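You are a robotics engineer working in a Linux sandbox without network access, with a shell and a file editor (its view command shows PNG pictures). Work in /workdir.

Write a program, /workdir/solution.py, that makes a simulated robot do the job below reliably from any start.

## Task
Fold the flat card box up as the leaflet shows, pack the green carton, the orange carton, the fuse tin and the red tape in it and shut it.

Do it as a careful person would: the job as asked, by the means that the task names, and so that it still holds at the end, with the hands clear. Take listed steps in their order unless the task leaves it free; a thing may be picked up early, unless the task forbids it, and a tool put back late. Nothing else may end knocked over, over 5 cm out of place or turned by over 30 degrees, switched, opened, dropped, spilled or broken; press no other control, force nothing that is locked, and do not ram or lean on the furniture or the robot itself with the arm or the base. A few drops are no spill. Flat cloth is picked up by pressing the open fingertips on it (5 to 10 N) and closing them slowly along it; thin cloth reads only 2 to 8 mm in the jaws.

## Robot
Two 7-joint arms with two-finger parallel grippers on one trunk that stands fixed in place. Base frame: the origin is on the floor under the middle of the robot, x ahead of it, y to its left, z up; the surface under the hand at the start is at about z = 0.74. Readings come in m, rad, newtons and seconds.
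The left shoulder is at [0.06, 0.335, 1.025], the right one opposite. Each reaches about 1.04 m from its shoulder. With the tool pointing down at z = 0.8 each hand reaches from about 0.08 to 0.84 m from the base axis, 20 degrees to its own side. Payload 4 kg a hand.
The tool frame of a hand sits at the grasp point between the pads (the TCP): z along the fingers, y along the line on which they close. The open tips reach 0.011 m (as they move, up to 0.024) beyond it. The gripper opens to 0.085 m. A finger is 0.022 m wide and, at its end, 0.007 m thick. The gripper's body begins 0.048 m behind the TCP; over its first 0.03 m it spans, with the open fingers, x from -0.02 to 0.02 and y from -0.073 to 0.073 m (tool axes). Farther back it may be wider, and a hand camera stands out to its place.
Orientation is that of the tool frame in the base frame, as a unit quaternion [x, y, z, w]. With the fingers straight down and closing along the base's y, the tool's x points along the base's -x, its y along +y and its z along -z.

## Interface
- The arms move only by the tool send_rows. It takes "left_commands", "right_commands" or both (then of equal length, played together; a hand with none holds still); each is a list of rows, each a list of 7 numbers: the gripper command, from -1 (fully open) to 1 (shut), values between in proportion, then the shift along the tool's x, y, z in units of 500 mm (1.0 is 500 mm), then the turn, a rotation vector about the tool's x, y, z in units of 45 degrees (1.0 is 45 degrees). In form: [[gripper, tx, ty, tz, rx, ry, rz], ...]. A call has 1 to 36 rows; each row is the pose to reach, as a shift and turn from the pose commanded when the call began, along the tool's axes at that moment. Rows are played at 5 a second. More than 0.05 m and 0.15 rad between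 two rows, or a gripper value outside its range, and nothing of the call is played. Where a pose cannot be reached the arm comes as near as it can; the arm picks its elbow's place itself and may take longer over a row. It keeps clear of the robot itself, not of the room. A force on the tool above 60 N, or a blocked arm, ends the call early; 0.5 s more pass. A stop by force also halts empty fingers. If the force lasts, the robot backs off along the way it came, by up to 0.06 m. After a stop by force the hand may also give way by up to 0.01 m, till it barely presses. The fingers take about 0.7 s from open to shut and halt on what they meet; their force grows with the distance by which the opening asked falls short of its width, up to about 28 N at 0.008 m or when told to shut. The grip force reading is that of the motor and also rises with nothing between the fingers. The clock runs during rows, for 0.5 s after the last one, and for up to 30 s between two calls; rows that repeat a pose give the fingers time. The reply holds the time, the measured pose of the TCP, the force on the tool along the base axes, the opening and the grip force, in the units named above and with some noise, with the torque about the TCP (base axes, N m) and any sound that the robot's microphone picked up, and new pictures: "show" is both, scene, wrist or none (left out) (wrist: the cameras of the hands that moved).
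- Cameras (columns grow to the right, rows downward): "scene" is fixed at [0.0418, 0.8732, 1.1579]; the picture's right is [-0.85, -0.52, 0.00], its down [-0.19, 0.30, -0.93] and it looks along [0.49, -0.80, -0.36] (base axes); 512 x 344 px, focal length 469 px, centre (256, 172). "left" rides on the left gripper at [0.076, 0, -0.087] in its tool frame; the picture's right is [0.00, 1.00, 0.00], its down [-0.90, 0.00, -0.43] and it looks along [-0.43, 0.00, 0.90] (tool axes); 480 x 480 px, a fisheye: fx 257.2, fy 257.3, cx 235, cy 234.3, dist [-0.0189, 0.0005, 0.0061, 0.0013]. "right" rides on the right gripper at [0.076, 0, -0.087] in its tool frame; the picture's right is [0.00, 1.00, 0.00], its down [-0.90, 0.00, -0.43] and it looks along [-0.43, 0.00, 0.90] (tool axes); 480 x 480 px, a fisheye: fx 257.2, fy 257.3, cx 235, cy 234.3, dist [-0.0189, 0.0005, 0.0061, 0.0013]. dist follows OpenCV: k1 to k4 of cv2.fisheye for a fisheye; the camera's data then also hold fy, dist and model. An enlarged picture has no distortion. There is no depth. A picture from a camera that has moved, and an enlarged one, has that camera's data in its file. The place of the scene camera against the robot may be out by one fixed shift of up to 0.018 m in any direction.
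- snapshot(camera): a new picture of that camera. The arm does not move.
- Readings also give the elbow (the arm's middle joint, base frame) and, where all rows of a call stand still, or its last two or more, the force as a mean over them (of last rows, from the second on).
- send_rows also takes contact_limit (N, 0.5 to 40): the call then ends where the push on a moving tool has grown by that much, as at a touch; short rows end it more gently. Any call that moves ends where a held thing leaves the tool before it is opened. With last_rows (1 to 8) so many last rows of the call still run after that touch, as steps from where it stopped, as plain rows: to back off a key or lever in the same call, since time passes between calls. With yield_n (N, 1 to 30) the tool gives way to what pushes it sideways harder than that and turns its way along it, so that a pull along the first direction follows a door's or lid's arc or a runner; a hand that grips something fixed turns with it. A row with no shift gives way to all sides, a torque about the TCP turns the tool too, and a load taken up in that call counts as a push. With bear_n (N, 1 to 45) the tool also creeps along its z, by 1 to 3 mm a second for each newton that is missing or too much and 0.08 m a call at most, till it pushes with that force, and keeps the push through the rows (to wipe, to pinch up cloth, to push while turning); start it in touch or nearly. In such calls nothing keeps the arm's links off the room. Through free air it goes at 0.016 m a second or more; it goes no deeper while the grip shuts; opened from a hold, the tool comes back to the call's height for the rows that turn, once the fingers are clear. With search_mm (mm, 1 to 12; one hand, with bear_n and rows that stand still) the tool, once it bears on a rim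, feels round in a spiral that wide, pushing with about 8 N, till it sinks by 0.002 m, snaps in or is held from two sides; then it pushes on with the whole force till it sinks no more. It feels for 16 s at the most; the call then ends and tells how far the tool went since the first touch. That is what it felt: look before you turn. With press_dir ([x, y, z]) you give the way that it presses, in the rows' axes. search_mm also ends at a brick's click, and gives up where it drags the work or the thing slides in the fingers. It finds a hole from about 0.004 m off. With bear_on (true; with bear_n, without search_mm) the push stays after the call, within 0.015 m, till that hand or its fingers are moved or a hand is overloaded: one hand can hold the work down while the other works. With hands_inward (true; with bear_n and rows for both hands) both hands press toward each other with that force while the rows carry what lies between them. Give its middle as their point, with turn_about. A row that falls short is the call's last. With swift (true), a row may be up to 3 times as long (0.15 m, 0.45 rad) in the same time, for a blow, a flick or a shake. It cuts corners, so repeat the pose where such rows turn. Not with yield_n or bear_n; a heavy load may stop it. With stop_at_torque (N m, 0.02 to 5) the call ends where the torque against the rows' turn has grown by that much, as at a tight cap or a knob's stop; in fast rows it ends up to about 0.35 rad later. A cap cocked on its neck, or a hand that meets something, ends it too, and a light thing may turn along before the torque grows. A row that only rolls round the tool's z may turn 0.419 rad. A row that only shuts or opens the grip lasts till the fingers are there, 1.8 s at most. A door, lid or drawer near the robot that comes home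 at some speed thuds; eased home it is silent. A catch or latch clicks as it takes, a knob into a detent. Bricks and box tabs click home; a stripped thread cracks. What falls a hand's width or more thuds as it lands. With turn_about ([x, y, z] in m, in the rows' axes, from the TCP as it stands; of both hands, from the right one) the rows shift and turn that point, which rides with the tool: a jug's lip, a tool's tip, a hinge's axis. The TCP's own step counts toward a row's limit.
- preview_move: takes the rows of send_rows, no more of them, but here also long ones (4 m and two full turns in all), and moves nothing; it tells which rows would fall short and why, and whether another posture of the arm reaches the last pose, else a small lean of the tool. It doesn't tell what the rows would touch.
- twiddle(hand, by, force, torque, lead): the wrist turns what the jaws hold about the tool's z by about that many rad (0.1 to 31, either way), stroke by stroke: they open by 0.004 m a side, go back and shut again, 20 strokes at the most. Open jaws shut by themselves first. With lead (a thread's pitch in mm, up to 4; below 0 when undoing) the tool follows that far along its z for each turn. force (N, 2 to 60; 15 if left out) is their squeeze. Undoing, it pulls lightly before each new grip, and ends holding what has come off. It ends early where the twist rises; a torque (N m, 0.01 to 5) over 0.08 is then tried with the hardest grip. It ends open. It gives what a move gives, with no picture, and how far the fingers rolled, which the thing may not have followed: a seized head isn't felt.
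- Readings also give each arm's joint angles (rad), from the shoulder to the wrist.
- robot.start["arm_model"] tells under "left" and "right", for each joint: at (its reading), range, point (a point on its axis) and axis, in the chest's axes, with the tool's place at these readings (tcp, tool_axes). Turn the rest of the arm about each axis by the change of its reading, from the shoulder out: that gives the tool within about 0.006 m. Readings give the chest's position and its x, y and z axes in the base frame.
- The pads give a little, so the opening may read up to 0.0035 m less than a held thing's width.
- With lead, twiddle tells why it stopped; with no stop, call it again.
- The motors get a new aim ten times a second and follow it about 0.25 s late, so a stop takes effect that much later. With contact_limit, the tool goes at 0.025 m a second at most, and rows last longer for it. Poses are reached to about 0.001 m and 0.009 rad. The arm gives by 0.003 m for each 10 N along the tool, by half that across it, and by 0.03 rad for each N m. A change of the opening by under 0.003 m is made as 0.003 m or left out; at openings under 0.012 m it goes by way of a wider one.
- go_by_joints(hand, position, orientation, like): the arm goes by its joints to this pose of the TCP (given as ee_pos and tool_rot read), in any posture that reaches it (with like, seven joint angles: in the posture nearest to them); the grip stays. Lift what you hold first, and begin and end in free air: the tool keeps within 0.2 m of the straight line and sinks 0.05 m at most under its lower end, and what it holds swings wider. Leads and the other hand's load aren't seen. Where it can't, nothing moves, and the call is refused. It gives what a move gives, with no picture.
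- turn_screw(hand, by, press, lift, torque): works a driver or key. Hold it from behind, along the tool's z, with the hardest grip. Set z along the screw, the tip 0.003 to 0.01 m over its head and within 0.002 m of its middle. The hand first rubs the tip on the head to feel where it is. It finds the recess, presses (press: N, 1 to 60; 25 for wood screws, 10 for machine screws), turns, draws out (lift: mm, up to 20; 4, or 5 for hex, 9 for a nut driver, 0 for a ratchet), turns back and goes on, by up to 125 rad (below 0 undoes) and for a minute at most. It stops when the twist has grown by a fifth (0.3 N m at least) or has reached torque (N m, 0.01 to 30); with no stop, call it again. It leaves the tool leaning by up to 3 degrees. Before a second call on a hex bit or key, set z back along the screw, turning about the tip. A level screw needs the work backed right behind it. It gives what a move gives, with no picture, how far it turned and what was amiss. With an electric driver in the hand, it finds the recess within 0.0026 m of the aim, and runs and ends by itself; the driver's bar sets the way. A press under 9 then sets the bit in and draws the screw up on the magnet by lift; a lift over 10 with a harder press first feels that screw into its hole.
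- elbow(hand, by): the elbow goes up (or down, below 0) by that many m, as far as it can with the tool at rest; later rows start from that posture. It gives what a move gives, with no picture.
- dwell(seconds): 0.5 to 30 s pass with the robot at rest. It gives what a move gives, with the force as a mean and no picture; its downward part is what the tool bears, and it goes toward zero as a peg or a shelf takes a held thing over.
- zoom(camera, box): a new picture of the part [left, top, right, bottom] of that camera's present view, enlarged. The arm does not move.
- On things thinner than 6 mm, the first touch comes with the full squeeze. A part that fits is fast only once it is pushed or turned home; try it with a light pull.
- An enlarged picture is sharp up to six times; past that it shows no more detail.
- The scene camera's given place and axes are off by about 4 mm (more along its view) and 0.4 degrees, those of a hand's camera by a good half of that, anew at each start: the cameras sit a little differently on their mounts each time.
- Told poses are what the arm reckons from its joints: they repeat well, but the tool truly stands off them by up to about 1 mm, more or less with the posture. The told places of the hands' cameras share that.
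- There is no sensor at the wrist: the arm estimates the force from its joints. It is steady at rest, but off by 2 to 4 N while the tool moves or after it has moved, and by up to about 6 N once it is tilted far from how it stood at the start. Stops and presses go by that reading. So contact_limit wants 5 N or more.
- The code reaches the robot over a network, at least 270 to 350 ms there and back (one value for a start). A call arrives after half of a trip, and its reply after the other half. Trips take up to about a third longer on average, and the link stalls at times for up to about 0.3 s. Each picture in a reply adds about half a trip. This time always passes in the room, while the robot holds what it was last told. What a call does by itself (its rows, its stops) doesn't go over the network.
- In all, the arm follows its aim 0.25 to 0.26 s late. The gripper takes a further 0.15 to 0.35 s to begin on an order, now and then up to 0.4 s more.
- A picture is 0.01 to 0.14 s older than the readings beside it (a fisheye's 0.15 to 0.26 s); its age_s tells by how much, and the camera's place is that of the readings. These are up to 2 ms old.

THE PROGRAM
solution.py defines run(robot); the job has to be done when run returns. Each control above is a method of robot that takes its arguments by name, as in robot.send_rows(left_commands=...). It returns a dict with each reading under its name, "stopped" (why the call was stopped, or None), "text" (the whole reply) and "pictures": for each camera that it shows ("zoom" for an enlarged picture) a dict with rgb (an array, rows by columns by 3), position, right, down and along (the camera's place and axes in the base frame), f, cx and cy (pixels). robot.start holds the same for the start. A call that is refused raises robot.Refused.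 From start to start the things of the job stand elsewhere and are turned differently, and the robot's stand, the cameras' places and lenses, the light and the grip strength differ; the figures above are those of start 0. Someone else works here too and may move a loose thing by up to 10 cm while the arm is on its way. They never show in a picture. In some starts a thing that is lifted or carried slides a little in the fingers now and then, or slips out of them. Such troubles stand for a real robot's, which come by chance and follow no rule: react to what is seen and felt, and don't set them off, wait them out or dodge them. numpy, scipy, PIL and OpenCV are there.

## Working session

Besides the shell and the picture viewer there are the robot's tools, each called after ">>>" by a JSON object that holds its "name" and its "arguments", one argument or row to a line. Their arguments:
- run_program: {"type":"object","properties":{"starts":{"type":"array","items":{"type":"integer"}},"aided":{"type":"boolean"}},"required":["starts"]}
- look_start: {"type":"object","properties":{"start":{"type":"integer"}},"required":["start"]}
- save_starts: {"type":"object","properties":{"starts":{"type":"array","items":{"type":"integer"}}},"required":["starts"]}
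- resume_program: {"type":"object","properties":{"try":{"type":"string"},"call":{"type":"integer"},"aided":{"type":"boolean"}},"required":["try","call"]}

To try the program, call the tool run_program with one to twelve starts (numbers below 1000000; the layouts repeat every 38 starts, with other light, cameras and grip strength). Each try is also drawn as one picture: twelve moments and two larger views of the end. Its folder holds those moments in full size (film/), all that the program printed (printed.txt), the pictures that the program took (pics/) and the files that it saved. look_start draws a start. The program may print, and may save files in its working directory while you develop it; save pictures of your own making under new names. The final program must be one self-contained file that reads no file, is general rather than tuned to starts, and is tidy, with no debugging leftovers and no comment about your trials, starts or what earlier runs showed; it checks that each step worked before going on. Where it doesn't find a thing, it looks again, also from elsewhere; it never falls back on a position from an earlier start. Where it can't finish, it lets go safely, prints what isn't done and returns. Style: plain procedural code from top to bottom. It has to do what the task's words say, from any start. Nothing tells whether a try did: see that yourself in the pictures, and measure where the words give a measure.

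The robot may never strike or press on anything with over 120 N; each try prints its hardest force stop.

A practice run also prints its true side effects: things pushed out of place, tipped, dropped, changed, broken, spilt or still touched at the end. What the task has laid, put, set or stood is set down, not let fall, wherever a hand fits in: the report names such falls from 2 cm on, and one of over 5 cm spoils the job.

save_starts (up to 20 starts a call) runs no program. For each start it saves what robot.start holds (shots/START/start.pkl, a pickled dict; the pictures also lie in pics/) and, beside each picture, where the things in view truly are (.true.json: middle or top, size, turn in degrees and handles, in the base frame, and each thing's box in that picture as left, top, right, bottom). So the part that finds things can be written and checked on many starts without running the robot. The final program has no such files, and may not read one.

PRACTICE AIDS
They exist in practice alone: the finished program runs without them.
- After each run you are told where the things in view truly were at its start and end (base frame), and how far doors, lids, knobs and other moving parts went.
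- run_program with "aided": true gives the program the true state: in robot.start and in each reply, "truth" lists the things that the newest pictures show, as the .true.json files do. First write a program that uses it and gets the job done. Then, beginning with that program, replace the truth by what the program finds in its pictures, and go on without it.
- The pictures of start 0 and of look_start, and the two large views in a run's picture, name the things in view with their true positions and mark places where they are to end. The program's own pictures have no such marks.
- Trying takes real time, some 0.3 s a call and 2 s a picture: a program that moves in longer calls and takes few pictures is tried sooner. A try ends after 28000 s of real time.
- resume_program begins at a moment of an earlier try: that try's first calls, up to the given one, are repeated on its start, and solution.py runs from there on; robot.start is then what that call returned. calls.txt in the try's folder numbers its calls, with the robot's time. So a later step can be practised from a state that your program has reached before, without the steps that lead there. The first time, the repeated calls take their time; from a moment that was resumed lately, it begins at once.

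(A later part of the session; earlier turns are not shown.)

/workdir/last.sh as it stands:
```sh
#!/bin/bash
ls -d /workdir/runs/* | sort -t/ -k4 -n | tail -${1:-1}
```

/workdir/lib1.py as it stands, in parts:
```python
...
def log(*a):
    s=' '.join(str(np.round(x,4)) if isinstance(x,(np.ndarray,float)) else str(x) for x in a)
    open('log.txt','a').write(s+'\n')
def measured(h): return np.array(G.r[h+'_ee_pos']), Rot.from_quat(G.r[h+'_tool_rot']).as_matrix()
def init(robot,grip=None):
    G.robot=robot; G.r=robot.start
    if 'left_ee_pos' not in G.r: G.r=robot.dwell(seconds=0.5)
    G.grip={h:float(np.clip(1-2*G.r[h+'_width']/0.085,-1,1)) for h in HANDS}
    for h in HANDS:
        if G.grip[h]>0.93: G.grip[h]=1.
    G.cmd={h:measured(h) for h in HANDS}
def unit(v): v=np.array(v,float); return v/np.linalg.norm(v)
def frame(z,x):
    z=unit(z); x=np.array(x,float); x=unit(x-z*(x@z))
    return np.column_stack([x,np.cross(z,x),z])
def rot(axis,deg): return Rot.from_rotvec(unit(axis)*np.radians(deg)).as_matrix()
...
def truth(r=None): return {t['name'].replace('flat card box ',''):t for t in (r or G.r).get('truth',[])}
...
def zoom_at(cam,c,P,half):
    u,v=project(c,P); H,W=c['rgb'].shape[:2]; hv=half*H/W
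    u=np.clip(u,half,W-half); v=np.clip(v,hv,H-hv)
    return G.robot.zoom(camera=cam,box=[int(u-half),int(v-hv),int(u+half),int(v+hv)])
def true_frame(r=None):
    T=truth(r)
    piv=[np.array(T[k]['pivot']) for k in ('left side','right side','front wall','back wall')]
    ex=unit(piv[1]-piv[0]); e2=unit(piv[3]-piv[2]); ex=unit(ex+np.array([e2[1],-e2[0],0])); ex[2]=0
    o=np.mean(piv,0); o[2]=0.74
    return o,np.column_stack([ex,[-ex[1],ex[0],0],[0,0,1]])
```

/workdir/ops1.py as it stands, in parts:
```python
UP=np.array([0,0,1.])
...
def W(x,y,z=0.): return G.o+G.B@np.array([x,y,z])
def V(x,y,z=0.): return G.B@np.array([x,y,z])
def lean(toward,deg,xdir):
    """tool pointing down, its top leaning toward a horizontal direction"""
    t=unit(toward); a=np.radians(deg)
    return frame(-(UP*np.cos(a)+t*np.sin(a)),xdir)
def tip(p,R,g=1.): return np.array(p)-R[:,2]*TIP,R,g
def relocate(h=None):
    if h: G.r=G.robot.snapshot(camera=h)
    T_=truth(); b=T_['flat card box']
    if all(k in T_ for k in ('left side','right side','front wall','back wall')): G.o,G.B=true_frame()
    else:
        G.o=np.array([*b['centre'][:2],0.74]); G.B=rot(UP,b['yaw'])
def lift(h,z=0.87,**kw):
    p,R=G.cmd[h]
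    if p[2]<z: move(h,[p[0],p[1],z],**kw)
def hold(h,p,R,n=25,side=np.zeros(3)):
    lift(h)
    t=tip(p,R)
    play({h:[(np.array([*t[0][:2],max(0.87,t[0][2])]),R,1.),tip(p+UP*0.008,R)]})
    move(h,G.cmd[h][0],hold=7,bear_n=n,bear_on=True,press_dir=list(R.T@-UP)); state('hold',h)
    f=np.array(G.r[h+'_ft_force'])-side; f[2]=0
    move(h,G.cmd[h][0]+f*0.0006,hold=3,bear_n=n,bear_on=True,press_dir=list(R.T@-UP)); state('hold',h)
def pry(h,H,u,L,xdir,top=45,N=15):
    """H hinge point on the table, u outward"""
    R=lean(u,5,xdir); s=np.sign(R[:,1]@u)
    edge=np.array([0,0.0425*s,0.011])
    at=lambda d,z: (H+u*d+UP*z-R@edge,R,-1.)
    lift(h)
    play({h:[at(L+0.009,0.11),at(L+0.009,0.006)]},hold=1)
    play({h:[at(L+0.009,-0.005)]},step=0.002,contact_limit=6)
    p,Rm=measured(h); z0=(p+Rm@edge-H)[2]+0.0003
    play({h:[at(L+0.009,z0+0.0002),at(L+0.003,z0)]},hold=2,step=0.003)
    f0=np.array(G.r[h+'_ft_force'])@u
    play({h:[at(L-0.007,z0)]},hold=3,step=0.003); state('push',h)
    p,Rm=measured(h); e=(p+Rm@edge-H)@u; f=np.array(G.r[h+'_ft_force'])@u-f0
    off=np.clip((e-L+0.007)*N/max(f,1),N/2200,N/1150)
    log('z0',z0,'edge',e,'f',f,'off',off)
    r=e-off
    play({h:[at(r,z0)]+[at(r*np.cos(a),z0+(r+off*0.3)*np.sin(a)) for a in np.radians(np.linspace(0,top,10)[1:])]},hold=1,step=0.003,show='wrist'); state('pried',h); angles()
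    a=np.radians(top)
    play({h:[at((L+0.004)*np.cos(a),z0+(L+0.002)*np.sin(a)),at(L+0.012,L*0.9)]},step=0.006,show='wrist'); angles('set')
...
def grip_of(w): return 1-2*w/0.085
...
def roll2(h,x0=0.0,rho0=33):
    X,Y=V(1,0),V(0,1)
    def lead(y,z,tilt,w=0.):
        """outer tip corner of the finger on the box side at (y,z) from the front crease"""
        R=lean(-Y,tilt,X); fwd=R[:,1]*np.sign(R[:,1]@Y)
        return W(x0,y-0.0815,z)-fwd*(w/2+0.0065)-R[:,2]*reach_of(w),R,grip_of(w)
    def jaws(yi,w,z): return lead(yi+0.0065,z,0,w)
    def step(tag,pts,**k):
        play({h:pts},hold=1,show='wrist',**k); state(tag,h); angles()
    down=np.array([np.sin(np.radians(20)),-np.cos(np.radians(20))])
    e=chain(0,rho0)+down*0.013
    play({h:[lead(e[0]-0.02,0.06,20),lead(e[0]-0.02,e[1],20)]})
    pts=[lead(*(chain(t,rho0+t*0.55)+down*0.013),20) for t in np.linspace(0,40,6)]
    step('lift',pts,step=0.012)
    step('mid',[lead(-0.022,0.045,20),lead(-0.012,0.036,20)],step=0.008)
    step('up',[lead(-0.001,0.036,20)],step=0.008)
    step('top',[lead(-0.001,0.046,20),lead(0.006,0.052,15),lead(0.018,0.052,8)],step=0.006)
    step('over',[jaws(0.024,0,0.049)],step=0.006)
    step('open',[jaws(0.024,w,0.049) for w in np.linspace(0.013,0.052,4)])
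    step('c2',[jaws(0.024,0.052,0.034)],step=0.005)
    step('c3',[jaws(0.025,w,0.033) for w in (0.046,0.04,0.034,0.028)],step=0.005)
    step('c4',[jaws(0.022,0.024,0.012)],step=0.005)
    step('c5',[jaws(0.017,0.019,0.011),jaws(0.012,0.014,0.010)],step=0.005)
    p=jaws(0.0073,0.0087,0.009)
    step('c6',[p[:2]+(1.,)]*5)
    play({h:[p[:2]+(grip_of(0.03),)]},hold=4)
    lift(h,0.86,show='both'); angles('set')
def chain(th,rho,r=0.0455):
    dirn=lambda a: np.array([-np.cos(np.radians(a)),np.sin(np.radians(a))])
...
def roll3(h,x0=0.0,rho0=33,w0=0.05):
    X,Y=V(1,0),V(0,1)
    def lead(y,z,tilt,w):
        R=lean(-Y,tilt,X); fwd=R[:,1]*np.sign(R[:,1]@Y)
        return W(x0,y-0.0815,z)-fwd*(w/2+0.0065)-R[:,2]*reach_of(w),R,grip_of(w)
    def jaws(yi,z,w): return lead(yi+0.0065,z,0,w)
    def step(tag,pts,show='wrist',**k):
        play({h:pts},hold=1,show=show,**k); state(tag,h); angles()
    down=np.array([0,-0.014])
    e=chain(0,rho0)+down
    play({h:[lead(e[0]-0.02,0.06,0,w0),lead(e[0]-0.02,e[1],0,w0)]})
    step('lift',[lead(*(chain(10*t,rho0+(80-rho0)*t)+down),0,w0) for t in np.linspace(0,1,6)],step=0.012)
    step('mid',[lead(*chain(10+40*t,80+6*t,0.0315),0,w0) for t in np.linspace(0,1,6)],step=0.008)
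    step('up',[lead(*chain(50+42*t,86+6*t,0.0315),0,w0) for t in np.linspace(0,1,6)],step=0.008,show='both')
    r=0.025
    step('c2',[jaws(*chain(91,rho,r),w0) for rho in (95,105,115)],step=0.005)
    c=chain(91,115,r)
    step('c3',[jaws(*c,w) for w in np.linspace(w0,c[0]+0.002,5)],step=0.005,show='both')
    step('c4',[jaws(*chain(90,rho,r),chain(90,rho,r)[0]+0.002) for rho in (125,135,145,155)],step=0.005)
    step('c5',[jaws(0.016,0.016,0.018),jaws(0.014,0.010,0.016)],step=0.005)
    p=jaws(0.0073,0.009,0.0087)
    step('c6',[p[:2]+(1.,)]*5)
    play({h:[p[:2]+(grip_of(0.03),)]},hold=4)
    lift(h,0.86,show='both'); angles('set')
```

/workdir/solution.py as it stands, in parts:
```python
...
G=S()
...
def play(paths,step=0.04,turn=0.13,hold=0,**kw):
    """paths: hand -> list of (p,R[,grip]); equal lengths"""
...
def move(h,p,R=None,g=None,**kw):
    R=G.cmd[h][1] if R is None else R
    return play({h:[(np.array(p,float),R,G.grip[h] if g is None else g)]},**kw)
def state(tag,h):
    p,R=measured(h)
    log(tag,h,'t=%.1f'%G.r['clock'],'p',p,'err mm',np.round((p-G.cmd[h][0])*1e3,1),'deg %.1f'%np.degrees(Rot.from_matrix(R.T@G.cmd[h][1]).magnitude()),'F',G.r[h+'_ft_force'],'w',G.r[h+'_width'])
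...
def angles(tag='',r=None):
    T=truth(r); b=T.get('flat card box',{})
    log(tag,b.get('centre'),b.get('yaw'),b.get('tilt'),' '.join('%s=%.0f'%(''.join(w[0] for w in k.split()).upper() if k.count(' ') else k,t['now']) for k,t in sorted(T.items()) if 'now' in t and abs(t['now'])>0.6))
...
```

```bash
cd /workdir && cat $(./last.sh)/log.txt | cut -c1-250; ls $(./last.sh)/pics/*.png | xargs -n1 basename | tr '\n' ' '
```

```text
start [0.525, 0.061, 0.741] -92.0 0 LBE=-40 LFE=-40 LS=150
bear left t=35.6 p [0.5281 0.1401 0.7772] err mm [0. 0. 0.] deg 0.0 F [-0.2, 4.8, 9.9] w 0.0
 [0.525, 0.061, 0.741] -92.0 0 LBE=-60 LFE=-60 LS=155
bear left t=38.4 p [0.528  0.1391 0.7747] err mm [0. 0. 0.] deg 0.0 F [-2.0, 4.0, 19.9] w 0.0
 [0.525, 0.061, 0.741] -92.0 0 LBE=-76 LFE=-76 LS=160
bear left t=41.2 p [0.5281 0.1389 0.7743] err mm [0. 0. 0.] deg 0.0 F [-4.0, 5.5, 28.1] w 0.0
 [0.526, 0.061, 0.741] -92.0 0 LBE=-79 LFE=-79 LS=161
bear left t=44.1 p [0.5282 0.1389 0.7741] err mm [0. 0. 0.] deg 0.0 F [-5.7, 6.4, 34.1] w 0.0
 [0.526, 0.061, 0.741] -92.0 0 LBE=-79 LFE=-79 LS=161
bear left t=46.9 p [0.5283 0.1388 0.7738] err mm [0. 0. 0.] deg 0.0 F [-8.3, 8.1, 44.3] w 0.0
 [0.526, 0.061, 0.741] -93.0 0 LBE=-79 LFE=-79 LS=162
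set [0.526, 0.061, 0.741] -92.0 0 LBE=-45 LFE=-45 LS=97
015_left.png 017_left.png 018_left.png 019_left.png 021_left.png 022_left.png 024_left.png 026_left.png 026_scene.png 
```

```bash
cd /workdir
cat >> ops1.py <<'EOF'
def overfold(h,H,u,L,xdir,a0=14,top=150,tilt=20,d=0.009,press=18):
    R=lean(u,tilt,xdir); back=R[:,1]*np.sign(R[:,1]@u)
    def at(c): return tip(c+back*0.0075,R)
    def on(a):
        a=np.radians(a); e=u*np.cos(a)+UP*np.sin(a); n=u*np.sin(a)-UP*np.cos(a)
        c=H+UP*T/2+n*T/2+e*L+(R[:,2]*d if a<np.radians(90-tilt) else -e*d)
        c=c+n*max(0,-(back@n)*0.013)
        c[2]=max(c[2],H[2]+0.006)
        return at(c)
    c0=H+u*(L+0.012)
    play({h:[at(c0+UP*0.04),at(c0+UP*0.006)]},hold=1)
    play({h:[on(a) for a in np.linspace(a0,top,18)]},step=0.01)
    move(h,G.cmd[h][0],hold=14,bear_n=press,press_dir=list(R.T@-UP),show='wrist'); state('over',h); angles()
    play({h:[on(a) for a in np.linspace(top,80,6)]+[at(H+u*0.02+UP*0.07)]},step=0.015,hold=1,show='wrist'); angles('set')
def ear(h,sx,sy,R,top=152,r=0.036,z=0.016):
    C=W(sx*0.0965,sy*0.0785,z)
    def on(a):
        a=np.radians(a); e=V(-sx*np.sin(a),sy*np.cos(a)); n=V(sx*np.cos(a),sy*np.sin(a))
        return C+e*r+n*(abs(n@R[:,0])*0.011+abs(n@R[:,1])*0.010+T/2)
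    s=on(-70)
    lift(h,0.86)
    play({h:[tip(s+UP*0.08,R),tip(s,R)]})
    play({h:[tip(on(a),R) for a in np.linspace(-70,top,20)]},step=0.012,hold=1,show='wrist'); state('ear',h); angles()
    play({h:[tip(on(a),R) for a in np.linspace(top,70,6)]+[tip(on(70)+UP*0.06,R)]},step=0.02,show='wrist'); angles('set')
EOF
cat runs/012_start8/solution.py | sed -n '/^def run/,$p'
```

```text
def run(robot):
    init(robot)
    sc=robot.start['pictures']['scene']
    relocate()
    X,Y=V(1,0),V(0,1)
    for h,o,sx in (('left','right',-1),('right','left',1)):
        lift(h); move(h,W(sx*0.16,0,0.15),lean(sx*X,10,-Y))
        hold(o,W(-sx*0.03,0,T),lean(-sx*X,20,-Y))
        pry(h,W(sx*0.0965,0),sx*X,0.045,-Y)
        overfold(h,W(sx*0.0965,0),sx*X,0.045,-Y)
        relocate()
        zoom_at('scene',sc,W(0,0,0.02),100)
    for h,o,sx in (('right','left',1),('left','right',-1)):
        if sx<0:
            lift(h); move(h,W(sx*0.16,0,0.15),lean(sx*X,10,-Y))
            hold(o,W(-sx*0.03,0,T),lean(-sx*X,20,-Y))
        for sy in (-1,1): ear(h,sx,sy,lean(sx*X,12,-Y))
        relocate()
    zoom_at('scene',sc,W(0,0,0.02),100)
```

```bash
cd /workdir && cat > prog.py <<'EOF'
def run(robot):
    init(robot)
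    sc=robot.start['pictures']['scene']
    relocate()
    X,Y=V(1,0),V(0,1)
    def swap(h,o,sx):
        lift(h); lift(o); move(h,W(sx*0.16,0,0.15),lean(sx*X,10,-Y))
        hold(o,W(-sx*0.03,0,T),lean(-sx*X,20,-Y),side=sx*X*-3)
    for h,o,sx in (('left','right',-1),('right','left',1)):
        swap(h,o,sx)
        pry(h,W(sx*0.0965,0),sx*X,0.045,-Y)
        relocate()
        overfold(h,W(sx*0.0965,0),sx*X,0.045,-Y)
        relocate()
    for h,o,sx in (('right','left',1),('left','right',-1)):
        if sx<0: swap(h,o,sx)
        for sy in (-1,1): ear(h,sx,sy,lean(sx*X,12,-Y))
        relocate()
    lift('left'); lift('right'); move('right',W(0.1,-0.18,0.15),lean(-Y,5,X))
    hold('left',W(-0.03,0.035,T),lean(-X+Y*0.5,20,-Y),side=Y*2)
    relocate('left')
    pry('right',W(0,-0.1295),-Y,0.0483,X,top=80,N=15)
    relocate()
    roll3('right')
    zoom_at('scene',sc,W(0,0,0.02),100)
EOF
cat lib1.py ops1.py prog.py > solution.py
```

```text
(no output)
```

>>> {"name": "run_program", "arguments": {
  "starts": [8],
  "aided": true
}}

```text
start 8: the program ran to its end; ended at 194 s after 76 calls; force stops 0; side effects: spares is still touched; picture: runs/020_start8/film.png
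truly, at the start (base frame, m): flat card box middle [0.524, 0.063, 0.741], turned -93.0 degrees; green carton middle [0.407, -0.323, 0.765], turned -88.0 degrees; flat card box inside top [0.525, 0.063, 0.743], turned -93.0 degrees; orange carton middle [0.323, -0.325, 0.763], turned -88.0 degrees; fuse tin middle [0.404, -0.206, 0.761], turned -178.0 degrees; red tape middle [0.32, -0.208, 0.76], turned -178.0 degrees; flat card box inner wall middle [0.368, 0.07, 0.741], turned to 0.0 degrees (shut 90.0, open 0.0); flat card box wall top middle [0.393, 0.069, 0.741], turned to -0.0 degrees (shut 90.0, open 0.0); flat card box front wall middle [0.419, 0.068, 0.741], turned to -0.0 degrees (shut 90.0, open 0.0); flat card box right front ear middle [0.411, -0.051, 0.741], turned to -0.0 degrees (shut 90.0, open 0.0); small goods board middle [0.363, -0.262, 0.745], turned -178.0 degrees; flat card box left front ear middle [0.422, 0.187, 0.741], turned to -0.0 degrees (shut 90.0, open 0.0); flat card box right side middle [0.518, -0.056, 0.741], turned to 0.0 degrees (shut 90.0, open 0.0); flat card box left side middle [0.529, 0.182, 0.741], turned to 0.0 degrees (shut 90.0, open 0.0); flat card box back wall middle [0.628, 0.058, 0.741], turned to -0.0 degrees (shut 90.0, open 0.0); flat card box right back ear middle [0.622, -0.06, 0.741], turned to 0.0 degrees (shut 90.0, open 0.0)
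truly, at the end (base frame, m): flat card box middle [0.526, 0.064, 0.741], turned -92.0 degrees; green carton middle [0.407, -0.323, 0.765], turned -88.0 degrees; flat card box inside top [0.528, 0.064, 0.743], turned -92.0 degrees; orange carton middle [0.323, -0.325, 0.763], turned -88.0 degrees; fuse tin middle [0.404, -0.206, 0.761], turned -178.0 degrees; red tape middle [0.32, -0.208, 0.76], turned -178.0 degrees; flat card box inner wall middle [0.435, 0.067, 0.794], turned to 72.1 degrees (shut 90.0, open 0.0); flat card box back wall middle [0.631, 0.062, 0.742], turned to 0.0 degrees (shut 90.0, open 0.0); flat card box wall top middle [0.416, 0.067, 0.78], turned to 28.2 degrees (shut 90.0, open 0.0); flat card box left side middle [0.529, 0.184, 0.742], turned to 0.0 degrees (shut 90.0, open 0.0); flat card box front wall middle [0.431, 0.067, 0.759], turned to 51.9 degrees (shut 90.0, open 0.0); flat card box left back ear middle [0.633, 0.181, 0.742], turned to 0.0 degrees (shut 90.0, open 0.0); flat card box right front ear middle [0.444, -0.003, 0.766], turned to 85.0 degrees (shut 90.0, open 0.0); flat card box right back ear middle [0.603, -0.011, 0.766], turned to 88.5 degrees (shut 90.0, open 0.0); flat card box right side middle [0.524, -0.034, 0.764], turned to 85.6 degrees (shut 90.0, open 0.0); flat card box left front ear middle [0.423, 0.186, 0.742], turned to 0.1 degrees (shut 90.0, open 0.0)
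truly, parts that move: flat card box inner wall turns from 90 (shut) to 0 (open) degrees: 0 at the start, 0 to 125.9 on the way, 72.1 at the end; flat card box wall top turns from 90 (shut) to 0 (open) degrees: -0 at the start, -0 to 56.3 on the way, 28.2 at the end; flat card box front wall turns from 90 (shut) to 0 (open) degrees: -0 at the start, -0.1 to 90.9 on the way, 51.9 at the end; flat card box right front ear turns from 90 (shut) to 0 (open) degrees: -0 at the start, -44.3 to 159.9 on the way, 85 at the end; flat card box left front ear turns from 90 (shut) to 0 (open) degrees: -0 at the start, -0 to 0.1 on the way, 0.1 at the end; flat card box right side turns from 90 (shut) to 0 (open) degrees: 0 at the start, 0 to 151.1 on the way, 85.6 at the end; flat card box left side turns from 90 (shut) to 0 (open) degrees: 0 at the start, 0 to 0 on the way, 0 at the end; flat card box back wall turns from 90 (shut) to 0 (open) degrees: -0 at the start, -0 to -0 on the way, 0 at the end
```

```bash
cd /workdir && cat $(./last.sh)/log.txt | grep -v -e '^hold' -e stopped | cut -c1-200; ls $(./last.sh)/pics/*.png | xargs -n1 basename | tail -16| tr '\n' ' '
```

```text
push left t=18.4 p [0.5288 0.1562 0.7571] err mm [0.8 0.2 1.9] deg 0.3 F [2.9, 2.7, 4.1] w 0.0853
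z0 0.0006 edge 0.0383 f 2.6449 off 0.0068
pried left t=21.8 p [0.5272 0.14   0.7787] err mm [-0.  -0.3 -0.3] deg 0.1 F [2.4, 0.4, -2.1] w 0.0853
 [0.524, 0.063, 0.741] -93.0 0 
set [0.524, 0.063, 0.741] -93.0 0 
over left t=34.9 p [0.5277 0.1448 0.7658] err mm [0. 0. 0.] deg 0.0 F [-2.9, 2.4, 17.8] w 0.0
 [0.524, 0.063, 0.741] -93.0 0 
set [0.524, 0.063, 0.741] -93.0 0 
push right t=57.0 p [ 0.5211 -0.0373  0.7543] err mm [ 1.3 -7.8  0.5] deg 0.5 F [-3.7, -9.2, 7.7] w 0.0855
z0 -0.0008 edge 0.0458 f 6.3694 off 0.013
pried right t=62.1 p [ 0.5224 -0.0265  0.778 ] err mm [  1.8 -11.8  -1.8] deg 0.7 F [-1.7, -13.8, 3.3] w 0.0855
 [0.523, 0.066, 0.741] -93.0 0 RS=32
set [0.523, 0.066, 0.741] -93.0 0 RS=12
over right t=75.2 p [ 0.5219 -0.0143  0.7792] err mm [0. 0. 0.] deg 0.0 F [-1.1, -0.5, 15.8] w 0.0
 [0.523, 0.066, 0.741] -93.0 0 RBE=-44 RFE=-44 RS=151
set [0.523, 0.065, 0.741] -93.0 0 RBE=-24 RFE=-24 RS=85
ear right t=86.3 p [ 0.4636 -0.0026  0.7721] err mm [-2.9  0.6 -7.4] deg 0.9 F [-6.6, 2.9, 8.3] w 0.0
 [0.527, 0.065, 0.741] -91.0 0 RBE=-24 RFE=160 RS=93
set [0.527, 0.065, 0.741] -91.0 0 RBE=-24 RFE=85 RS=85
ear right t=98.0 p [ 0.5744 -0.0079  0.7726] err mm [ 0.3  0.2 -6.9] deg 0.8 F [3.4, 0.8, 5.4] w 0.0
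 [0.525, 0.064, 0.741] -92.0 0 RBE=167 RFE=85 RS=91
set [0.525, 0.064, 0.741] -92.0 0 RBE=89 RFE=85 RS=83
ear left t=118.5 p [0.4701 0.139  0.7675] err mm [ -3.2   1.6 -12. ] deg 0.8 F [2.3, 2.4, 1.3] w 0.0
 [0.523, 0.065, 0.741] -92.0 0 RBE=89 RFE=85 RS=83
set [0.523, 0.065, 0.741] -92.0 0 RBE=89 RFE=85 RS=83
ear left t=130.6 p [0.5787 0.1328 0.7668] err mm [ -2.2  -1.1 -12.7] deg 0.5 F [1.9, -0.1, 3.8] w 0.0
 [0.523, 0.065, 0.741] -92.0 0 RBE=89 RFE=85 RS=83
set [0.523, 0.065, 0.741] -92.0 0 RBE=89 RFE=85 RS=83
push right t=154.5 p [0.3881 0.0705 0.755 ] err mm [-4.8  2.   0.6] deg 0.2 F [-10.3, 2.7, 5.7] w 0.0855
z0 -0.0003 edge 0.0462 f 5.87 off 0.0124
pried right t=159.8 p [0.4241 0.0688 0.7972] err mm [-4.2  2.   5.9] deg 0.6 F [-8.5, -1.6, 14.8] w 0.0855
 [0.527, 0.064, 0.741] -91.0 0 IW=64 RBE=88 RFE=85 RS=83 WT=10
set [0.527, 0.064, 0.741] -91.0 0 IW=30 RBE=88 RFE=85 RS=83 WT=3
lift right t=168.0 p [0.3646 0.0682 0.8063] err mm [-2.  -0.1 -1.3] deg 1.1 F [-3.5, -0.7, 0.7] w 0.0508
 [0.527, 0.064, 0.741] -91.0 0 FW=13 IW=68 RBE=88 RFE=85 RS=83 WT=15
mid right t=171.4 p [0.4091 0.0675 0.8253] err mm [-0.5  0.3  0.5] deg 1.3 F [-3.5, 0.0, 2.6] w 0.0512
 [0.527, 0.064, 0.741] -91.0 0 FW=48 IW=70 RBE=88 RFE=85 RS=83 WT=14
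up right t=174.8 p [0.453  0.0661 0.8096] err mm [ 0.5 -0.   2. ] deg 1.4 F [-0.2, 2.0, 2.6] w 0.0528
 [0.527, 0.064, 0.741] -91.0 0 FW=75 IW=79 RBE=88 RFE=87 RS=83 WT=14
c2 right t=177.5 p [0.4514 0.0663 0.8006] err mm [1.6 0.1 3.5] deg 1.4 F [0.0, 0.2, 5.2] w 0.0524
 [0.527, 0.064, 0.741] -91.0 0 FW=71 IW=96 RBE=88 RFE=86 RS=83 WT=14
c3 right t=180.4 p [0.4589 0.0662 0.8036] err mm [-0.   0.2  4.1] deg 1.4 F [-1.8, 0.9, 6.5] w 0.0336
 [0.527, 0.064, 0.741] -91.0 0 FW=91 IW=104 RBE=88 RFE=94 RS=84 WT=12
c4 right t=183.1 p [0.4543 0.0672 0.7954] err mm [1.4 1.1 7.3] deg 1.6 F [-1.8, 1.2, 11.4] w 0.0224
 [0.527, 0.064, 0.741] -91.0 0 FW=90 IW=124 RBE=88 RFE=90 RS=85 WT=15
c5 right t=185.3 p [0.4525 0.0681 0.7868] err mm [ 1.5  1.9 12.4] deg 1.1 F [-6.1, -0.6, 18.5] w 0.0181
 [0.527, 0.064, 0.741] -91.0 0 FW=90 IW=126 RBE=88 RFE=90 RS=86 WT=32
c6 right t=188.1 p [0.4482 0.0682 0.779 ] err mm [0.2 2.  5.5] deg 0.7 F [-1.8, 2.1, 8.0] w 0.0092
 [0.527, 0.064, 0.741] -91.0 0 FW=91 IW=123 RBE=88 RFE=90 RS=88 WT=56
set [0.526, 0.064, 0.741] -92.0 0 FW=52 IW=72 RBE=88 RFE=85 RS=86 WT=28
079_left.png 085_right.png 087_right.png 089_right.png 090_right.png 092_right.png 092_scene.png 093_right.png 094_right.png 094_scene.png 095_right.png 096_right.png 097_right.png 100_right.png 100_scene.png 101_zoom.png 
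```

```bash
cd /workdir && python3 - <<'EOF'
s=open('ops1.py').read()
s=s.replace("move(h,G.cmd[h][0],hold=14,bear_n=press,press_dir","move(h,G.cmd[h][0],hold=20,bear_n=press,bear_on=True,press_dir").replace("d=0.009,press=18","d=0.009,press=24")
s=s.replace("z0=(p+Rm@edge-H)[2]+0.0003","z0=(p+Rm@edge-H)[2]-0.0007")
s=s.replace("""    step('c6',[p[:2]+(1.,)]*5)
    play({h:[p[:2]+(grip_of(0.03),)]},hold=4)
    lift(h,0.86,show='both'); angles('set')
def overfold""","""    p=jaws(0.0073,0.016,0.0087)
    step('c6',[p[:2]+(1.,)]*5)
    p=jaws(0.0073,0.005,0.0087)
    step('c7',[p[:2]+(1.,)],step=0.003)
    play({h:[p[:2]+(grip_of(0.03),)]},hold=4)
    lift(h,0.86,show='both'); angles('set')
def overfold""")
s=s.replace("step('c5',[jaws(0.016,0.016,0.018),jaws(0.014,0.010,0.016)],step=0.005)\n    p=jaws(0.0073,0.009,0.0087)\n    p=","step('c5',[jaws(0.013,0.018,0.015)],step=0.005)\n    p=")
open('ops1.py','w').write(s)
EOF
sed -i 's/0.045,-Y)$/0.045,-Y)/; s/pry(h,W(sx\*0.0965,0),sx\*X,0.045,-Y)/pry(h,W(sx*0.0965,0),sx*X,0.045,-Y,top=55)/' prog.py; sed -n '/^def roll3/,/^def overfold/p' ops1.py | tail -14; cat lib1.py ops1.py prog.py > solution.py
```

```text
    step('up',[lead(*chain(50+42*t,86+6*t,0.0315),0,w0) for t in np.linspace(0,1,6)],step=0.008,show='both')
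    r=0.025
    step('c2',[jaws(*chain(91,rho,r),w0) for rho in (95,105,115)],step=0.005)
    c=chain(91,115,r)
    step('c3',[jaws(*c,w) for w in np.linspace(w0,c[0]+0.002,5)],step=0.005,show='both')
    step('c4',[jaws(*chain(90,rho,r),chain(90,rho,r)[0]+0.002) for rho in (125,135,145,155)],step=0.005)
    step('c5',[jaws(0.013,0.018,0.015)],step=0.005)
    p=jaws(0.0073,0.016,0.0087)
    step('c6',[p[:2]+(1.,)]*5)
    p=jaws(0.0073,0.005,0.0087)
    step('c7',[p[:2]+(1.,)],step=0.003)
    play({h:[p[:2]+(grip_of(0.03),)]},hold=4)
    lift(h,0.86,show='both'); angles('set')
def overfold(h,H,u,L,xdir,a0=14,top=150,tilt=20,d=0.009,press=24):
```

>>> {"name": "run_program", "arguments": {
  "starts": [8],
  "aided": true
}}

```text
start 8: the program ran to its end; ended at 199 s after 77 calls; force stops 0; side effects: spares is still touched; picture: runs/021_start8/film.png
truly, at the start (base frame, m): flat card box middle [0.524, 0.063, 0.741], turned -93.0 degrees; green carton middle [0.407, -0.323, 0.765], turned -88.0 degrees; flat card box inside top [0.525, 0.063, 0.743], turned -93.0 degrees; orange carton middle [0.323, -0.325, 0.763], turned -88.0 degrees; fuse tin middle [0.404, -0.206, 0.761], turned -178.0 degrees; red tape middle [0.32, -0.208, 0.76], turned -178.0 degrees; flat card box inner wall middle [0.368, 0.07, 0.741], turned to 0.0 degrees (shut 90.0, open 0.0); flat card box wall top middle [0.393, 0.069, 0.741], turned to -0.0 degrees (shut 90.0, open 0.0); flat card box front wall middle [0.419, 0.068, 0.741], turned to -0.0 degrees (shut 90.0, open 0.0); flat card box right front ear middle [0.411, -0.051, 0.741], turned to -0.0 degrees (shut 90.0, open 0.0); small goods board middle [0.363, -0.262, 0.745], turned -178.0 degrees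; flat card box left front ear middle [0.422, 0.187, 0.741], turned to -0.0 degrees (shut 90.0, open 0.0); flat card box right side middle [0.518, -0.056, 0.741], turned to 0.0 degrees (shut 90.0, open 0.0); flat card box left side middle [0.529, 0.182, 0.741], turned to 0.0 degrees (shut 90.0, open 0.0); flat card box back wall middle [0.628, 0.058, 0.741], turned to -0.0 degrees (shut 90.0, open 0.0); flat card box right back ear middle [0.622, -0.06, 0.741], turned to 0.0 degrees (shut 90.0, open 0.0)
truly, at the end (base frame, m): flat card box middle [0.511, 0.069, 0.741], turned -95.0 degrees; green carton middle [0.407, -0.323, 0.765], turned -88.0 degrees; flat card box inside top [0.513, 0.069, 0.743], turned -95.0 degrees; orange carton middle [0.323, -0.325, 0.763], turned -88.0 degrees; fuse tin middle [0.404, -0.206, 0.761], turned -178.0 degrees; red tape middle [0.32, -0.208, 0.76], turned -178.0 degrees; flat card box left back ear middle [0.598, 0.133, 0.764], turned to 84.2 degrees (shut 90.0, open 0.0); flat card box left side middle [0.52, 0.165, 0.764], turned to 90.8 degrees (shut 90.0, open 0.0); flat card box back wall middle [0.615, 0.061, 0.741], turned to 0.0 degrees (shut 90.0, open 0.0); flat card box right front ear middle [0.427, 0.008, 0.764], turned to 87.8 degrees (shut 90.0, open 0.0); flat card box left front ear middle [0.436, 0.144, 0.764], turned to 82.7 degrees (shut 90.0, open 0.0); flat card box front wall middle [0.407, 0.078, 0.742], turned to 0.1 degrees (shut 90.0, open 0.0); flat card box right back ear middle [0.592, -0.01, 0.764], turned to 69.7 degrees (shut 90.0, open 0.0); flat card box inner wall middle [0.361, 0.082, 0.755], turned to 34.3 degrees (shut 90.0, open 0.0); flat card box wall top middle [0.382, 0.08,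 0.742], turned to 2.4 degrees (shut 90.0, open 0.0); flat card box right side middle [0.503, -0.027, 0.764], turned to 90.0 degrees (shut 90.0, open 0.0)
truly, parts that move: flat card box inner wall turns from 90 (shut) to 0 (open) degrees: 0 at the start, 0 to 68.6 on the way, 34.3 at the end; flat card box wall top turns from 90 (shut) to 0 (open) degrees: -0 at the start, -0 to 14.8 on the way, 2.4 at the end; flat card box front wall turns from 90 (shut) to 0 (open) degrees: -0 at the start, -0.1 to 11.6 on the way, 0.1 at the end; flat card box right front ear turns from 90 (shut) to 0 (open) degrees: -0 at the start, -77.9 to 166.1 on the way, 87.8 at the end; flat card box left front ear turns from 90 (shut) to 0 (open) degrees: -0 at the start, -77.3 to 156 on the way, 82.7 at the end; flat card box right side turns from 90 (shut) to 0 (open) degrees: 0 at the start, 0 to 160.7 on the way, 90 at the end; flat card box left side turns from 90 (shut) to 0 (open) degrees: 0 at the start, 0 to 160.5 on the way, 90.8 at the end; flat card box back wall turns from 90 (shut) to 0 (open) degrees: -0 at the start, -0 to -0 on the way, 0 at the end
```

```bash
cd /workdir && cat $(./last.sh)/log.txt | grep -v -e '^hold' -e stopped | cut -c1-200; ls $(./last.sh)/pics/*.png | xargs -n1 basename | tail -16| tr '\n' ' '
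```

```text
push left t=18.4 p [0.5279 0.1623 0.7542] err mm [-0.1  6.3 -0.1] deg 0.9 F [0.3, 9.4, 2.9] w 0.0855
z0 -0.0004 edge 0.0445 f 8.3376 off 0.0116
pried left t=23.4 p [0.5277 0.1474 0.7858] err mm [ 0.7 10.5  1.8] deg 1.4 F [-0.5, 13.6, 6.5] w 0.0855
 [0.524, 0.062, 0.741] -93.0 0 LS=46
set [0.524, 0.062, 0.741] -93.0 0 LS=20
over left t=37.8 p [0.5292 0.1407 0.7742] err mm [0. 0. 0.] deg 0.0 F [-3.9, -0.1, 24.2] w 0.0
 [0.524, 0.062, 0.741] -93.0 0 LBE=-77 LFE=-77 LS=160
set [0.524, 0.062, 0.741] -93.0 0 LBE=-40 LFE=-40 LS=91
push right t=60.0 p [ 0.5213 -0.0382  0.754 ] err mm [ 1.3 -7.4  1.3] deg 1.0 F [-3.8, -8.7, 10.2] w 0.0855
z0 -0.002 edge 0.0456 f 5.2132 off 0.013
pried right t=65.0 p [ 0.5225 -0.0231  0.7824] err mm [  1.5 -11.6  -0.1] deg 1.3 F [-1.8, -15.2, 7.8] w 0.0855
 [0.523, 0.065, 0.741] -93.0 0 LBE=-40 LFE=-40 LS=90 RS=40
set [0.523, 0.065, 0.741] -93.0 0 LBE=-40 LFE=-40 LS=90 RS=16
over right t=79.5 p [ 0.5201 -0.0121  0.7747] err mm [0. 0. 0.] deg 0.0 F [-3.4, 1.0, 23.8] w 0.0
 [0.523, 0.065, 0.741] -93.0 0 LBE=-40 LFE=-40 LS=90 RBE=-78 RFE=-78 RS=161
set [0.523, 0.065, 0.741] -93.0 0 LBE=-40 LFE=-40 LS=90 RBE=-40 RFE=-40 RS=91
ear right t=90.8 p [ 0.4624 -0.0035  0.7669] err mm [ -3.3   0.2 -12.6] deg 1.1 F [-4.2, 2.2, 6.6] w 0.0
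 [0.534, 0.064, 0.741] -87.0 0 LBE=-40 LFE=-40 LS=90 RBE=-40 RFE=166 RS=82
set [0.534, 0.063, 0.741] -87.0 0 LBE=-40 LFE=-40 LS=90 RBE=-40 RFE=88 RS=82
ear right t=102.2 p [ 0.5801 -0.0138  0.7691] err mm [  6.8  -5.2 -10.4] deg 1.1 F [10.8, -1.3, 7.5] w 0.0
 [0.51, 0.07, 0.741] -100.0 0 LBE=-40 LFE=-40 LS=90 RBE=130 RFE=88 RS=92
set [0.513, 0.07, 0.741] -98.0 0 LBE=-40 LFE=-40 LS=90 RBE=70 RFE=88 RS=92
ear left t=123.8 p [0.4641 0.1471 0.7719] err mm [-5.1 -1.3 -7.6] deg 0.8 F [-4.2, 0.4, 8.2] w 0.0
 [0.517, 0.071, 0.741] -100.0 0 LBE=-40 LFE=156 LS=93 RBE=70 RFE=88 RS=91
set [0.517, 0.071, 0.741] -100.0 0 LBE=-40 LFE=83 LS=90 RBE=70 RFE=88 RS=90
ear left t=135.2 p [0.5752 0.1322 0.7727] err mm [-0.6 -1.7 -6.8] deg 0.4 F [4.3, -2.6, 7.9] w 0.0
 [0.506, 0.069, 0.741] -95.0 0 LBE=160 LFE=83 LS=92 RBE=70 RFE=88 RS=90
set [0.506, 0.07, 0.741] -95.0 0 LBE=84 LFE=83 LS=91 RBE=70 RFE=88 RS=90
push right t=161.0 p [0.3731 0.0826 0.7541] err mm [-5.   1.8  1.4] deg 0.7 F [-6.2, 0.2, 8.0] w 0.0855
z0 -0.002 edge 0.0466 f 2.8016 off 0.013
pried right t=166.3 p [0.4076 0.0795 0.7951] err mm [-6.   0.4  5.5] deg 1.6 F [-11.1, -4.0, 17.9] w 0.0855
 [0.512, 0.069, 0.741] -95.0 0 IW=62 LBE=84 LFE=83 LS=91 RBE=70 RFE=88 RS=90 WT=8
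set [0.512, 0.069, 0.741] -95.0 0 IW=30 LBE=84 LFE=83 LS=91 RBE=70 RFE=88 RS=90 WT=3
lift right t=174.5 p [0.3512 0.0823 0.8067] err mm [-1.4 -0.2 -0.9] deg 0.1 F [-3.1, -0.1, 0.3] w 0.0508
 [0.512, 0.069, 0.741] -95.0 0 FW=12 IW=69 LBE=84 LFE=83 LS=91 RBE=70 RFE=88 RS=90 WT=15
mid right t=177.9 p [0.3949 0.0795 0.8239] err mm [-0.6  0.5 -0.9] deg 0.3 F [-0.8, 1.9, -0.4] w 0.05
 [0.512, 0.069, 0.741] -95.0 0 IW=34 LBE=84 LFE=83 LS=91 RBE=70 RFE=88 RS=90 WT=2
up right t=181.3 p [0.438  0.076  0.8077] err mm [-0.2  0.5  0.1] deg 0.2 F [-0.1, 0.0, 1.3] w 0.05
 [0.512, 0.069, 0.741] -95.0 0 IW=34 LBE=84 LFE=83 LS=91 RBE=70 RFE=88 RS=90 WT=2
c2 right t=183.7 p [0.4354 0.0765 0.7972] err mm [-0.2  0.8  0.1] deg 0.3 F [-0.6, 0.7, 0.9] w 0.05
 [0.512, 0.069, 0.741] -95.0 0 IW=34 LBE=84 LFE=83 LS=91 RBE=70 RFE=88 RS=90 WT=2
c3 right t=185.9 p [0.4447 0.0755 0.7996] err mm [0.1 0.5 0.1] deg 0.3 F [-1.1, -0.9, 0.6] w 0.0321
 [0.512, 0.069, 0.741] -95.0 0 IW=34 LBE=84 LFE=83 LS=91 RBE=70 RFE=88 RS=90 WT=2
c4 right t=188.2 p [0.4385 0.0757 0.788 ] err mm [-0.1  0.2 -0.1] deg 0.3 F [-0.5, -0.6, 0.1] w 0.02
 [0.512, 0.069, 0.741] -95.0 0 IW=34 LBE=84 LFE=83 LS=91 RBE=70 RFE=88 RS=90 WT=2
c5 right t=189.8 p [0.4358 0.0757 0.7821] err mm [-0.5  0.  -0.4] deg 0.3 F [-0.7, -0.2, 0.3] w 0.0148
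 [0.512, 0.069, 0.741] -95.0 0 IW=34 LBE=84 LFE=83 LS=91 RBE=70 RFE=88 RS=90 WT=2
c6 right t=192.0 p [0.4333 0.076  0.7803] err mm [-0.4  0.1 -0.2] deg 0.4 F [-0.5, -0.5, 0.0] w 0.0
 [0.512, 0.069, 0.741] -95.0 0 IW=34 LBE=84 LFE=83 LS=91 RBE=70 RFE=88 RS=90 WT=2
c7 right t=194.0 p [0.4331 0.0766 0.769 ] err mm [-0.6  0.7 -0.5] deg 0.4 F [0.2, -0.3, 0.5] w 0.0
 [0.512, 0.069, 0.741] -95.0 0 IW=34 LBE=84 LFE=83 LS=91 RBE=70 RFE=88 RS=90 WT=2
set [0.511, 0.069, 0.741] -95.0 0 IW=34 LBE=84 LFE=83 LS=91 RBE=70 RFE=88 RS=90 WT=2
085_right.png 087_right.png 089_right.png 090_right.png 092_right.png 092_scene.png 093_right.png 094_right.png 094_scene.png 095_right.png 096_right.png 097_right.png 098_right.png 101_right.png 101_scene.png 102_zoom.png 
```

```bash
cd /workdir
cat > ops2.py <<'EOF'
UP=np.array([0,0,1.])
TIP=0.024; T=0.0027
def W(x,y,z=0.): return G.o+G.B@np.array([x,y,z])
def V(x,y,z=0.): return G.B@np.array([x,y,z])
def lean(toward,deg,xdir):
    t=unit(toward); a=np.radians(deg)
    return frame(-(UP*np.cos(a)+t*np.sin(a)),xdir)
def tip(p,R,g=1.): return np.array(p)-R[:,2]*TIP,R,g
def relocate(h=None):
    if h: G.r=G.robot.snapshot(camera=h)
    T_=truth(); b=T_['flat card box']
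    if all(k in T_ for k in ('left side','right side','front wall','back wall')): G.o,G.B=true_frame()
    else:
        G.B=rot(UP,b['yaw']); G.o=np.array([*b['centre'][:2],0.74])
def lift(h,z=0.87,**kw):
    p,R=G.cmd[h]
    if p[2]<z: move(h,[p[0],p[1],z],**kw)
def force(h): return np.array(G.r[h+'_ft_force'])
def grip_of(w): return 1-2*w/0.085
def reach_of(w):
    dy=0.037-(0.085-w)/2
    return 0.011+np.sqrt(0.0575**2-dy**2)-0.044
def hold(h,p,R,n=25,side=np.zeros(3)):
    lift(h)
    t=tip(p,R)
    play({h:[(np.array([*t[0][:2],max(0.87,t[0][2])]),R,1.),tip(p+UP*0.008,R)]})
    move(h,t[0]-UP*n*0.0003,step=0.003,hold=2); state('hold',h)
    f=force(h)-side; d=f*0.0006; d[2]=(f[2]-n)*0.0003
    move(h,G.cmd[h][0]+d,hold=2); state('hold',h)
def pry(h,H,u,L,xdir,top=55,N=14):
    R=lean(u,5,xdir); s=np.sign(R[:,1]@u)
    edge=np.array([0,0.0425*s,0.011])
    at=lambda d,z: (H+u*d+UP*z-R@edge,R,-1.)
    lift(h)
    play({h:[at(L+0.009,0.11),at(L+0.009,0.006)]},hold=1)
    play({h:[at(L+0.009,-0.005)]},step=0.002,contact_limit=6)
    p,Rm=measured(h); z0=(p+Rm@edge-H)[2]-0.0005
    play({h:[at(L-0.007,z0)]},hold=3,step=0.003); state('push',h)
    p,Rm=measured(h); e=(p+Rm@edge-H)@u; f=force(h)@u
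    off=np.clip((e-L+0.007)*N/max(f,1),N/2200,N/1150)
    log('z0',z0,'edge',e,'f',f,'off',off)
    r=e-off
    play({h:[at(r,z0)]+[at(r*np.cos(a),z0+(r+off*0.55)*np.sin(a)) for a in np.radians(np.linspace(0,top,10)[1:])]},hold=1,step=0.004,show='wrist'); state('pried',h); angles()
    a=np.radians(top)
    play({h:[at((L+0.004)*np.cos(a),z0+(L+0.002)*np.sin(a)),at(L+0.012,L*0.9)]},step=0.006,show='wrist'); angles('set')
def overfold(h,H,u,L,xdir,a0=14,top=160,tilt=20,d=0.009,press=24):
    R=lean(u,tilt,xdir); back=R[:,1]*np.sign(R[:,1]@u)
    def at(c): return tip(c+back*0.0075,R)
    def on(a):
        a=np.radians(a); e=u*np.cos(a)+UP*np.sin(a); n=u*np.sin(a)-UP*np.cos(a)
        c=H+UP*T/2+n*T/2+e*L+(R[:,2]*d if a<np.radians(90-tilt) else -e*d)
        c=c+n*max(0,-(back@n)*0.013)
        c[2]=max(c[2],H[2]+0.006)
        return at(c)
    c0=H+u*(L+0.012)
    play({h:[at(c0+UP*0.04),at(c0+UP*0.006)]},hold=1)
    play({h:[on(a) for a in np.linspace(a0,top,18)]},step=0.01)
    move(h,G.cmd[h][0]-UP*press*0.0003,step=0.003,hold=18,show='wrist'); state('over',h); angles()
    play({h:[on(a) for a in np.linspace(top,80,6)]+[at(H+u*0.02+UP*0.07)]},step=0.015,hold=1,show='wrist'); angles('set')
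def ear(h,sx,sy,R,top=155,r=0.036,z=0.016):
    C=W(sx*0.0965,sy*0.0785,z)
    def on(a):
        a=np.radians(a); e=V(-sx*np.sin(a),sy*np.cos(a)); n=V(sx*np.cos(a),sy*np.sin(a))
        return C+e*r+n*(abs(n@R[:,0])*0.011+abs(n@R[:,1])*0.010+T/2)
    s=on(-70)
    lift(h,0.86)
    play({h:[tip(s+UP*0.08,R),tip(s,R)]})
    play({h:[tip(on(a),R) for a in np.linspace(-70,top,20)]},step=0.012,hold=1,show='wrist'); state('ear',h); angles()
    play({h:[tip(on(a),R) for a in np.linspace(top,70,6)]+[tip(on(70)+UP*0.06,R)]},step=0.02,show='wrist'); angles('set')
def chain(th,rho,r=0.044):
    dirn=lambda a: np.array([-np.cos(np.radians(a)),np.sin(np.radians(a))])
    return np.array([0,T/2])+dirn(th)*0.045+dirn(th+max(rho-20,0))*0.006+dirn(th+rho)*r+dirn(th+rho-90)*T/2
def step(h,tag,pts,show='wrist',hold=1,**k):
    play({h:pts},hold=hold,show=show,**k); state(tag,h); angles()
def crease_front(h,x0=0.):
    X,Y=V(1,0),V(0,1)
    def lead(y,z,tilt=20):
        R=lean(-Y,tilt,X); fwd=R[:,1]*np.sign(R[:,1]@Y)
        return tip(W(x0,y-0.0815,z)-fwd*0.0065,R)
    down=np.array([np.sin(np.radians(20)),-np.cos(np.radians(20))])*0.009
    play({h:[lead(-0.11,0.05),lead(-0.11,0.006)]},hold=1)
    pts=[chain(8*t,15+70*t)+down for t in np.linspace(0,1,8)]
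    step(h,'lift',[lead(y,max(z,0.006)) for y,z in pts],step=0.01)
    step(h,'deep',[lead(*chain(4,88,0.029))],step=0.005)
    step(h,'mid',[lead(*chain(4+44*t,88+14*t,0.029),20-10*t) for t in np.linspace(0,1,7)],step=0.008)
    step(h,'roll',[lead(*chain(48-10*t,102+33*t,0.029),10-5*t) for t in np.linspace(0,1,5)],step=0.008)
    step(h,'back',[lead(*chain(38,110,0.029),10),lead(*chain(25,70,0.033),20),lead(-0.075,0.06)],step=0.012)
def lock_front(h,x0=0.):
    X,Y=V(1,0),V(0,1)
    def jaws(y,z,tilt,w):
        R=lean(-Y,tilt,X); fwd=R[:,1]*np.sign(R[:,1]@Y)
        return W(x0,y-0.0815,z)+fwd*w/2-R[:,2]*reach_of(w),R,grip_of(w)
    lift(h,0.88)
    play({h:[jaws(-0.075,0.10,25,0.085),jaws(-0.065,0.008,25,0.085)]},hold=1)
    pts=[jaws(-0.036*np.cos(a),max(0.008,0.036*np.sin(a)),25+25*a/1.57,0.085) for a in np.radians(np.linspace(10,90,9))]
    step(h,'up',pts,step=0.008,show='both')
    step(h,'d2',[jaws(0,0.036,50,w) for w in np.linspace(0.085,0.045,7)])
    step(h,'d3',[jaws(0,0.036,50-30*t,0.045-0.012*t) for t in np.linspace(0,1,7)])
    step(h,'d4',[jaws(0,0.036-0.008*t,20-15*t,0.033-0.007*t) for t in np.linspace(0,1,6)],show='both')
    step(h,'d5',[jaws(0,0.028-0.012*t,5-5*t,0.026-0.012*t) for t in np.linspace(0,1,6)])
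    p=jaws(-0.001,0.014,0,0.0087)
    step(h,'d6',[p[:2]+(1.,)]*5)
    p=jaws(-0.001,0.006,0,0.0087)
    step(h,'d7',[p[:2]+(1.,)],step=0.003)
    play({h:[p[:2]+(grip_of(0.03),)]},hold=4)
    lift(h,0.86,show='both'); angles('set')
EOF
cat > prog.py <<'EOF'
def run(robot):
    init(robot)
    sc=robot.start['pictures']['scene']
    relocate()
    X,Y=V(1,0),V(0,1)
    def swap(h,o,sx):
        lift(h); lift(o); move(h,W(sx*0.16,0,0.15),lean(sx*X,10,-Y))
        hold(o,W(-sx*0.03,0,T),lean(-sx*X,20,-Y),side=sx*X*-3)
    for h,o,sx in (('left','right',-1),('right','left',1)):
        swap(h,o,sx)
        pry(h,W(sx*0.0965,0),sx*X,0.045,-Y,top=55)
        relocate()
        overfold(h,W(sx*0.0965,0),sx*X,0.045,-Y)
        relocate()
    for h,o,sx in (('right','left',1),('left','right',-1)):
        if sx<0: swap(h,o,sx)
        for sy in (-1,1): ear(h,sx,sy,lean(sx*X,12,-Y))
        relocate()
    lift('left'); lift('right'); move('right',W(0.1,-0.18,0.15),lean(-Y,5,X))
    hold('left',W(-0.03,0.035,T),lean(-X+Y*0.5,20,-Y),side=Y*2)
    relocate('left')
    pry('right',W(0,-0.1295),-Y,0.0483,X,top=55,N=13)
    relocate()
    crease_front('right')
    relocate()
    lock_front('right')
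    zoom_at('scene',sc,W(0,0,0.02),100)
EOF
cat lib1.py ops2.py prog.py > solution.py
```

```text
(no output)
```

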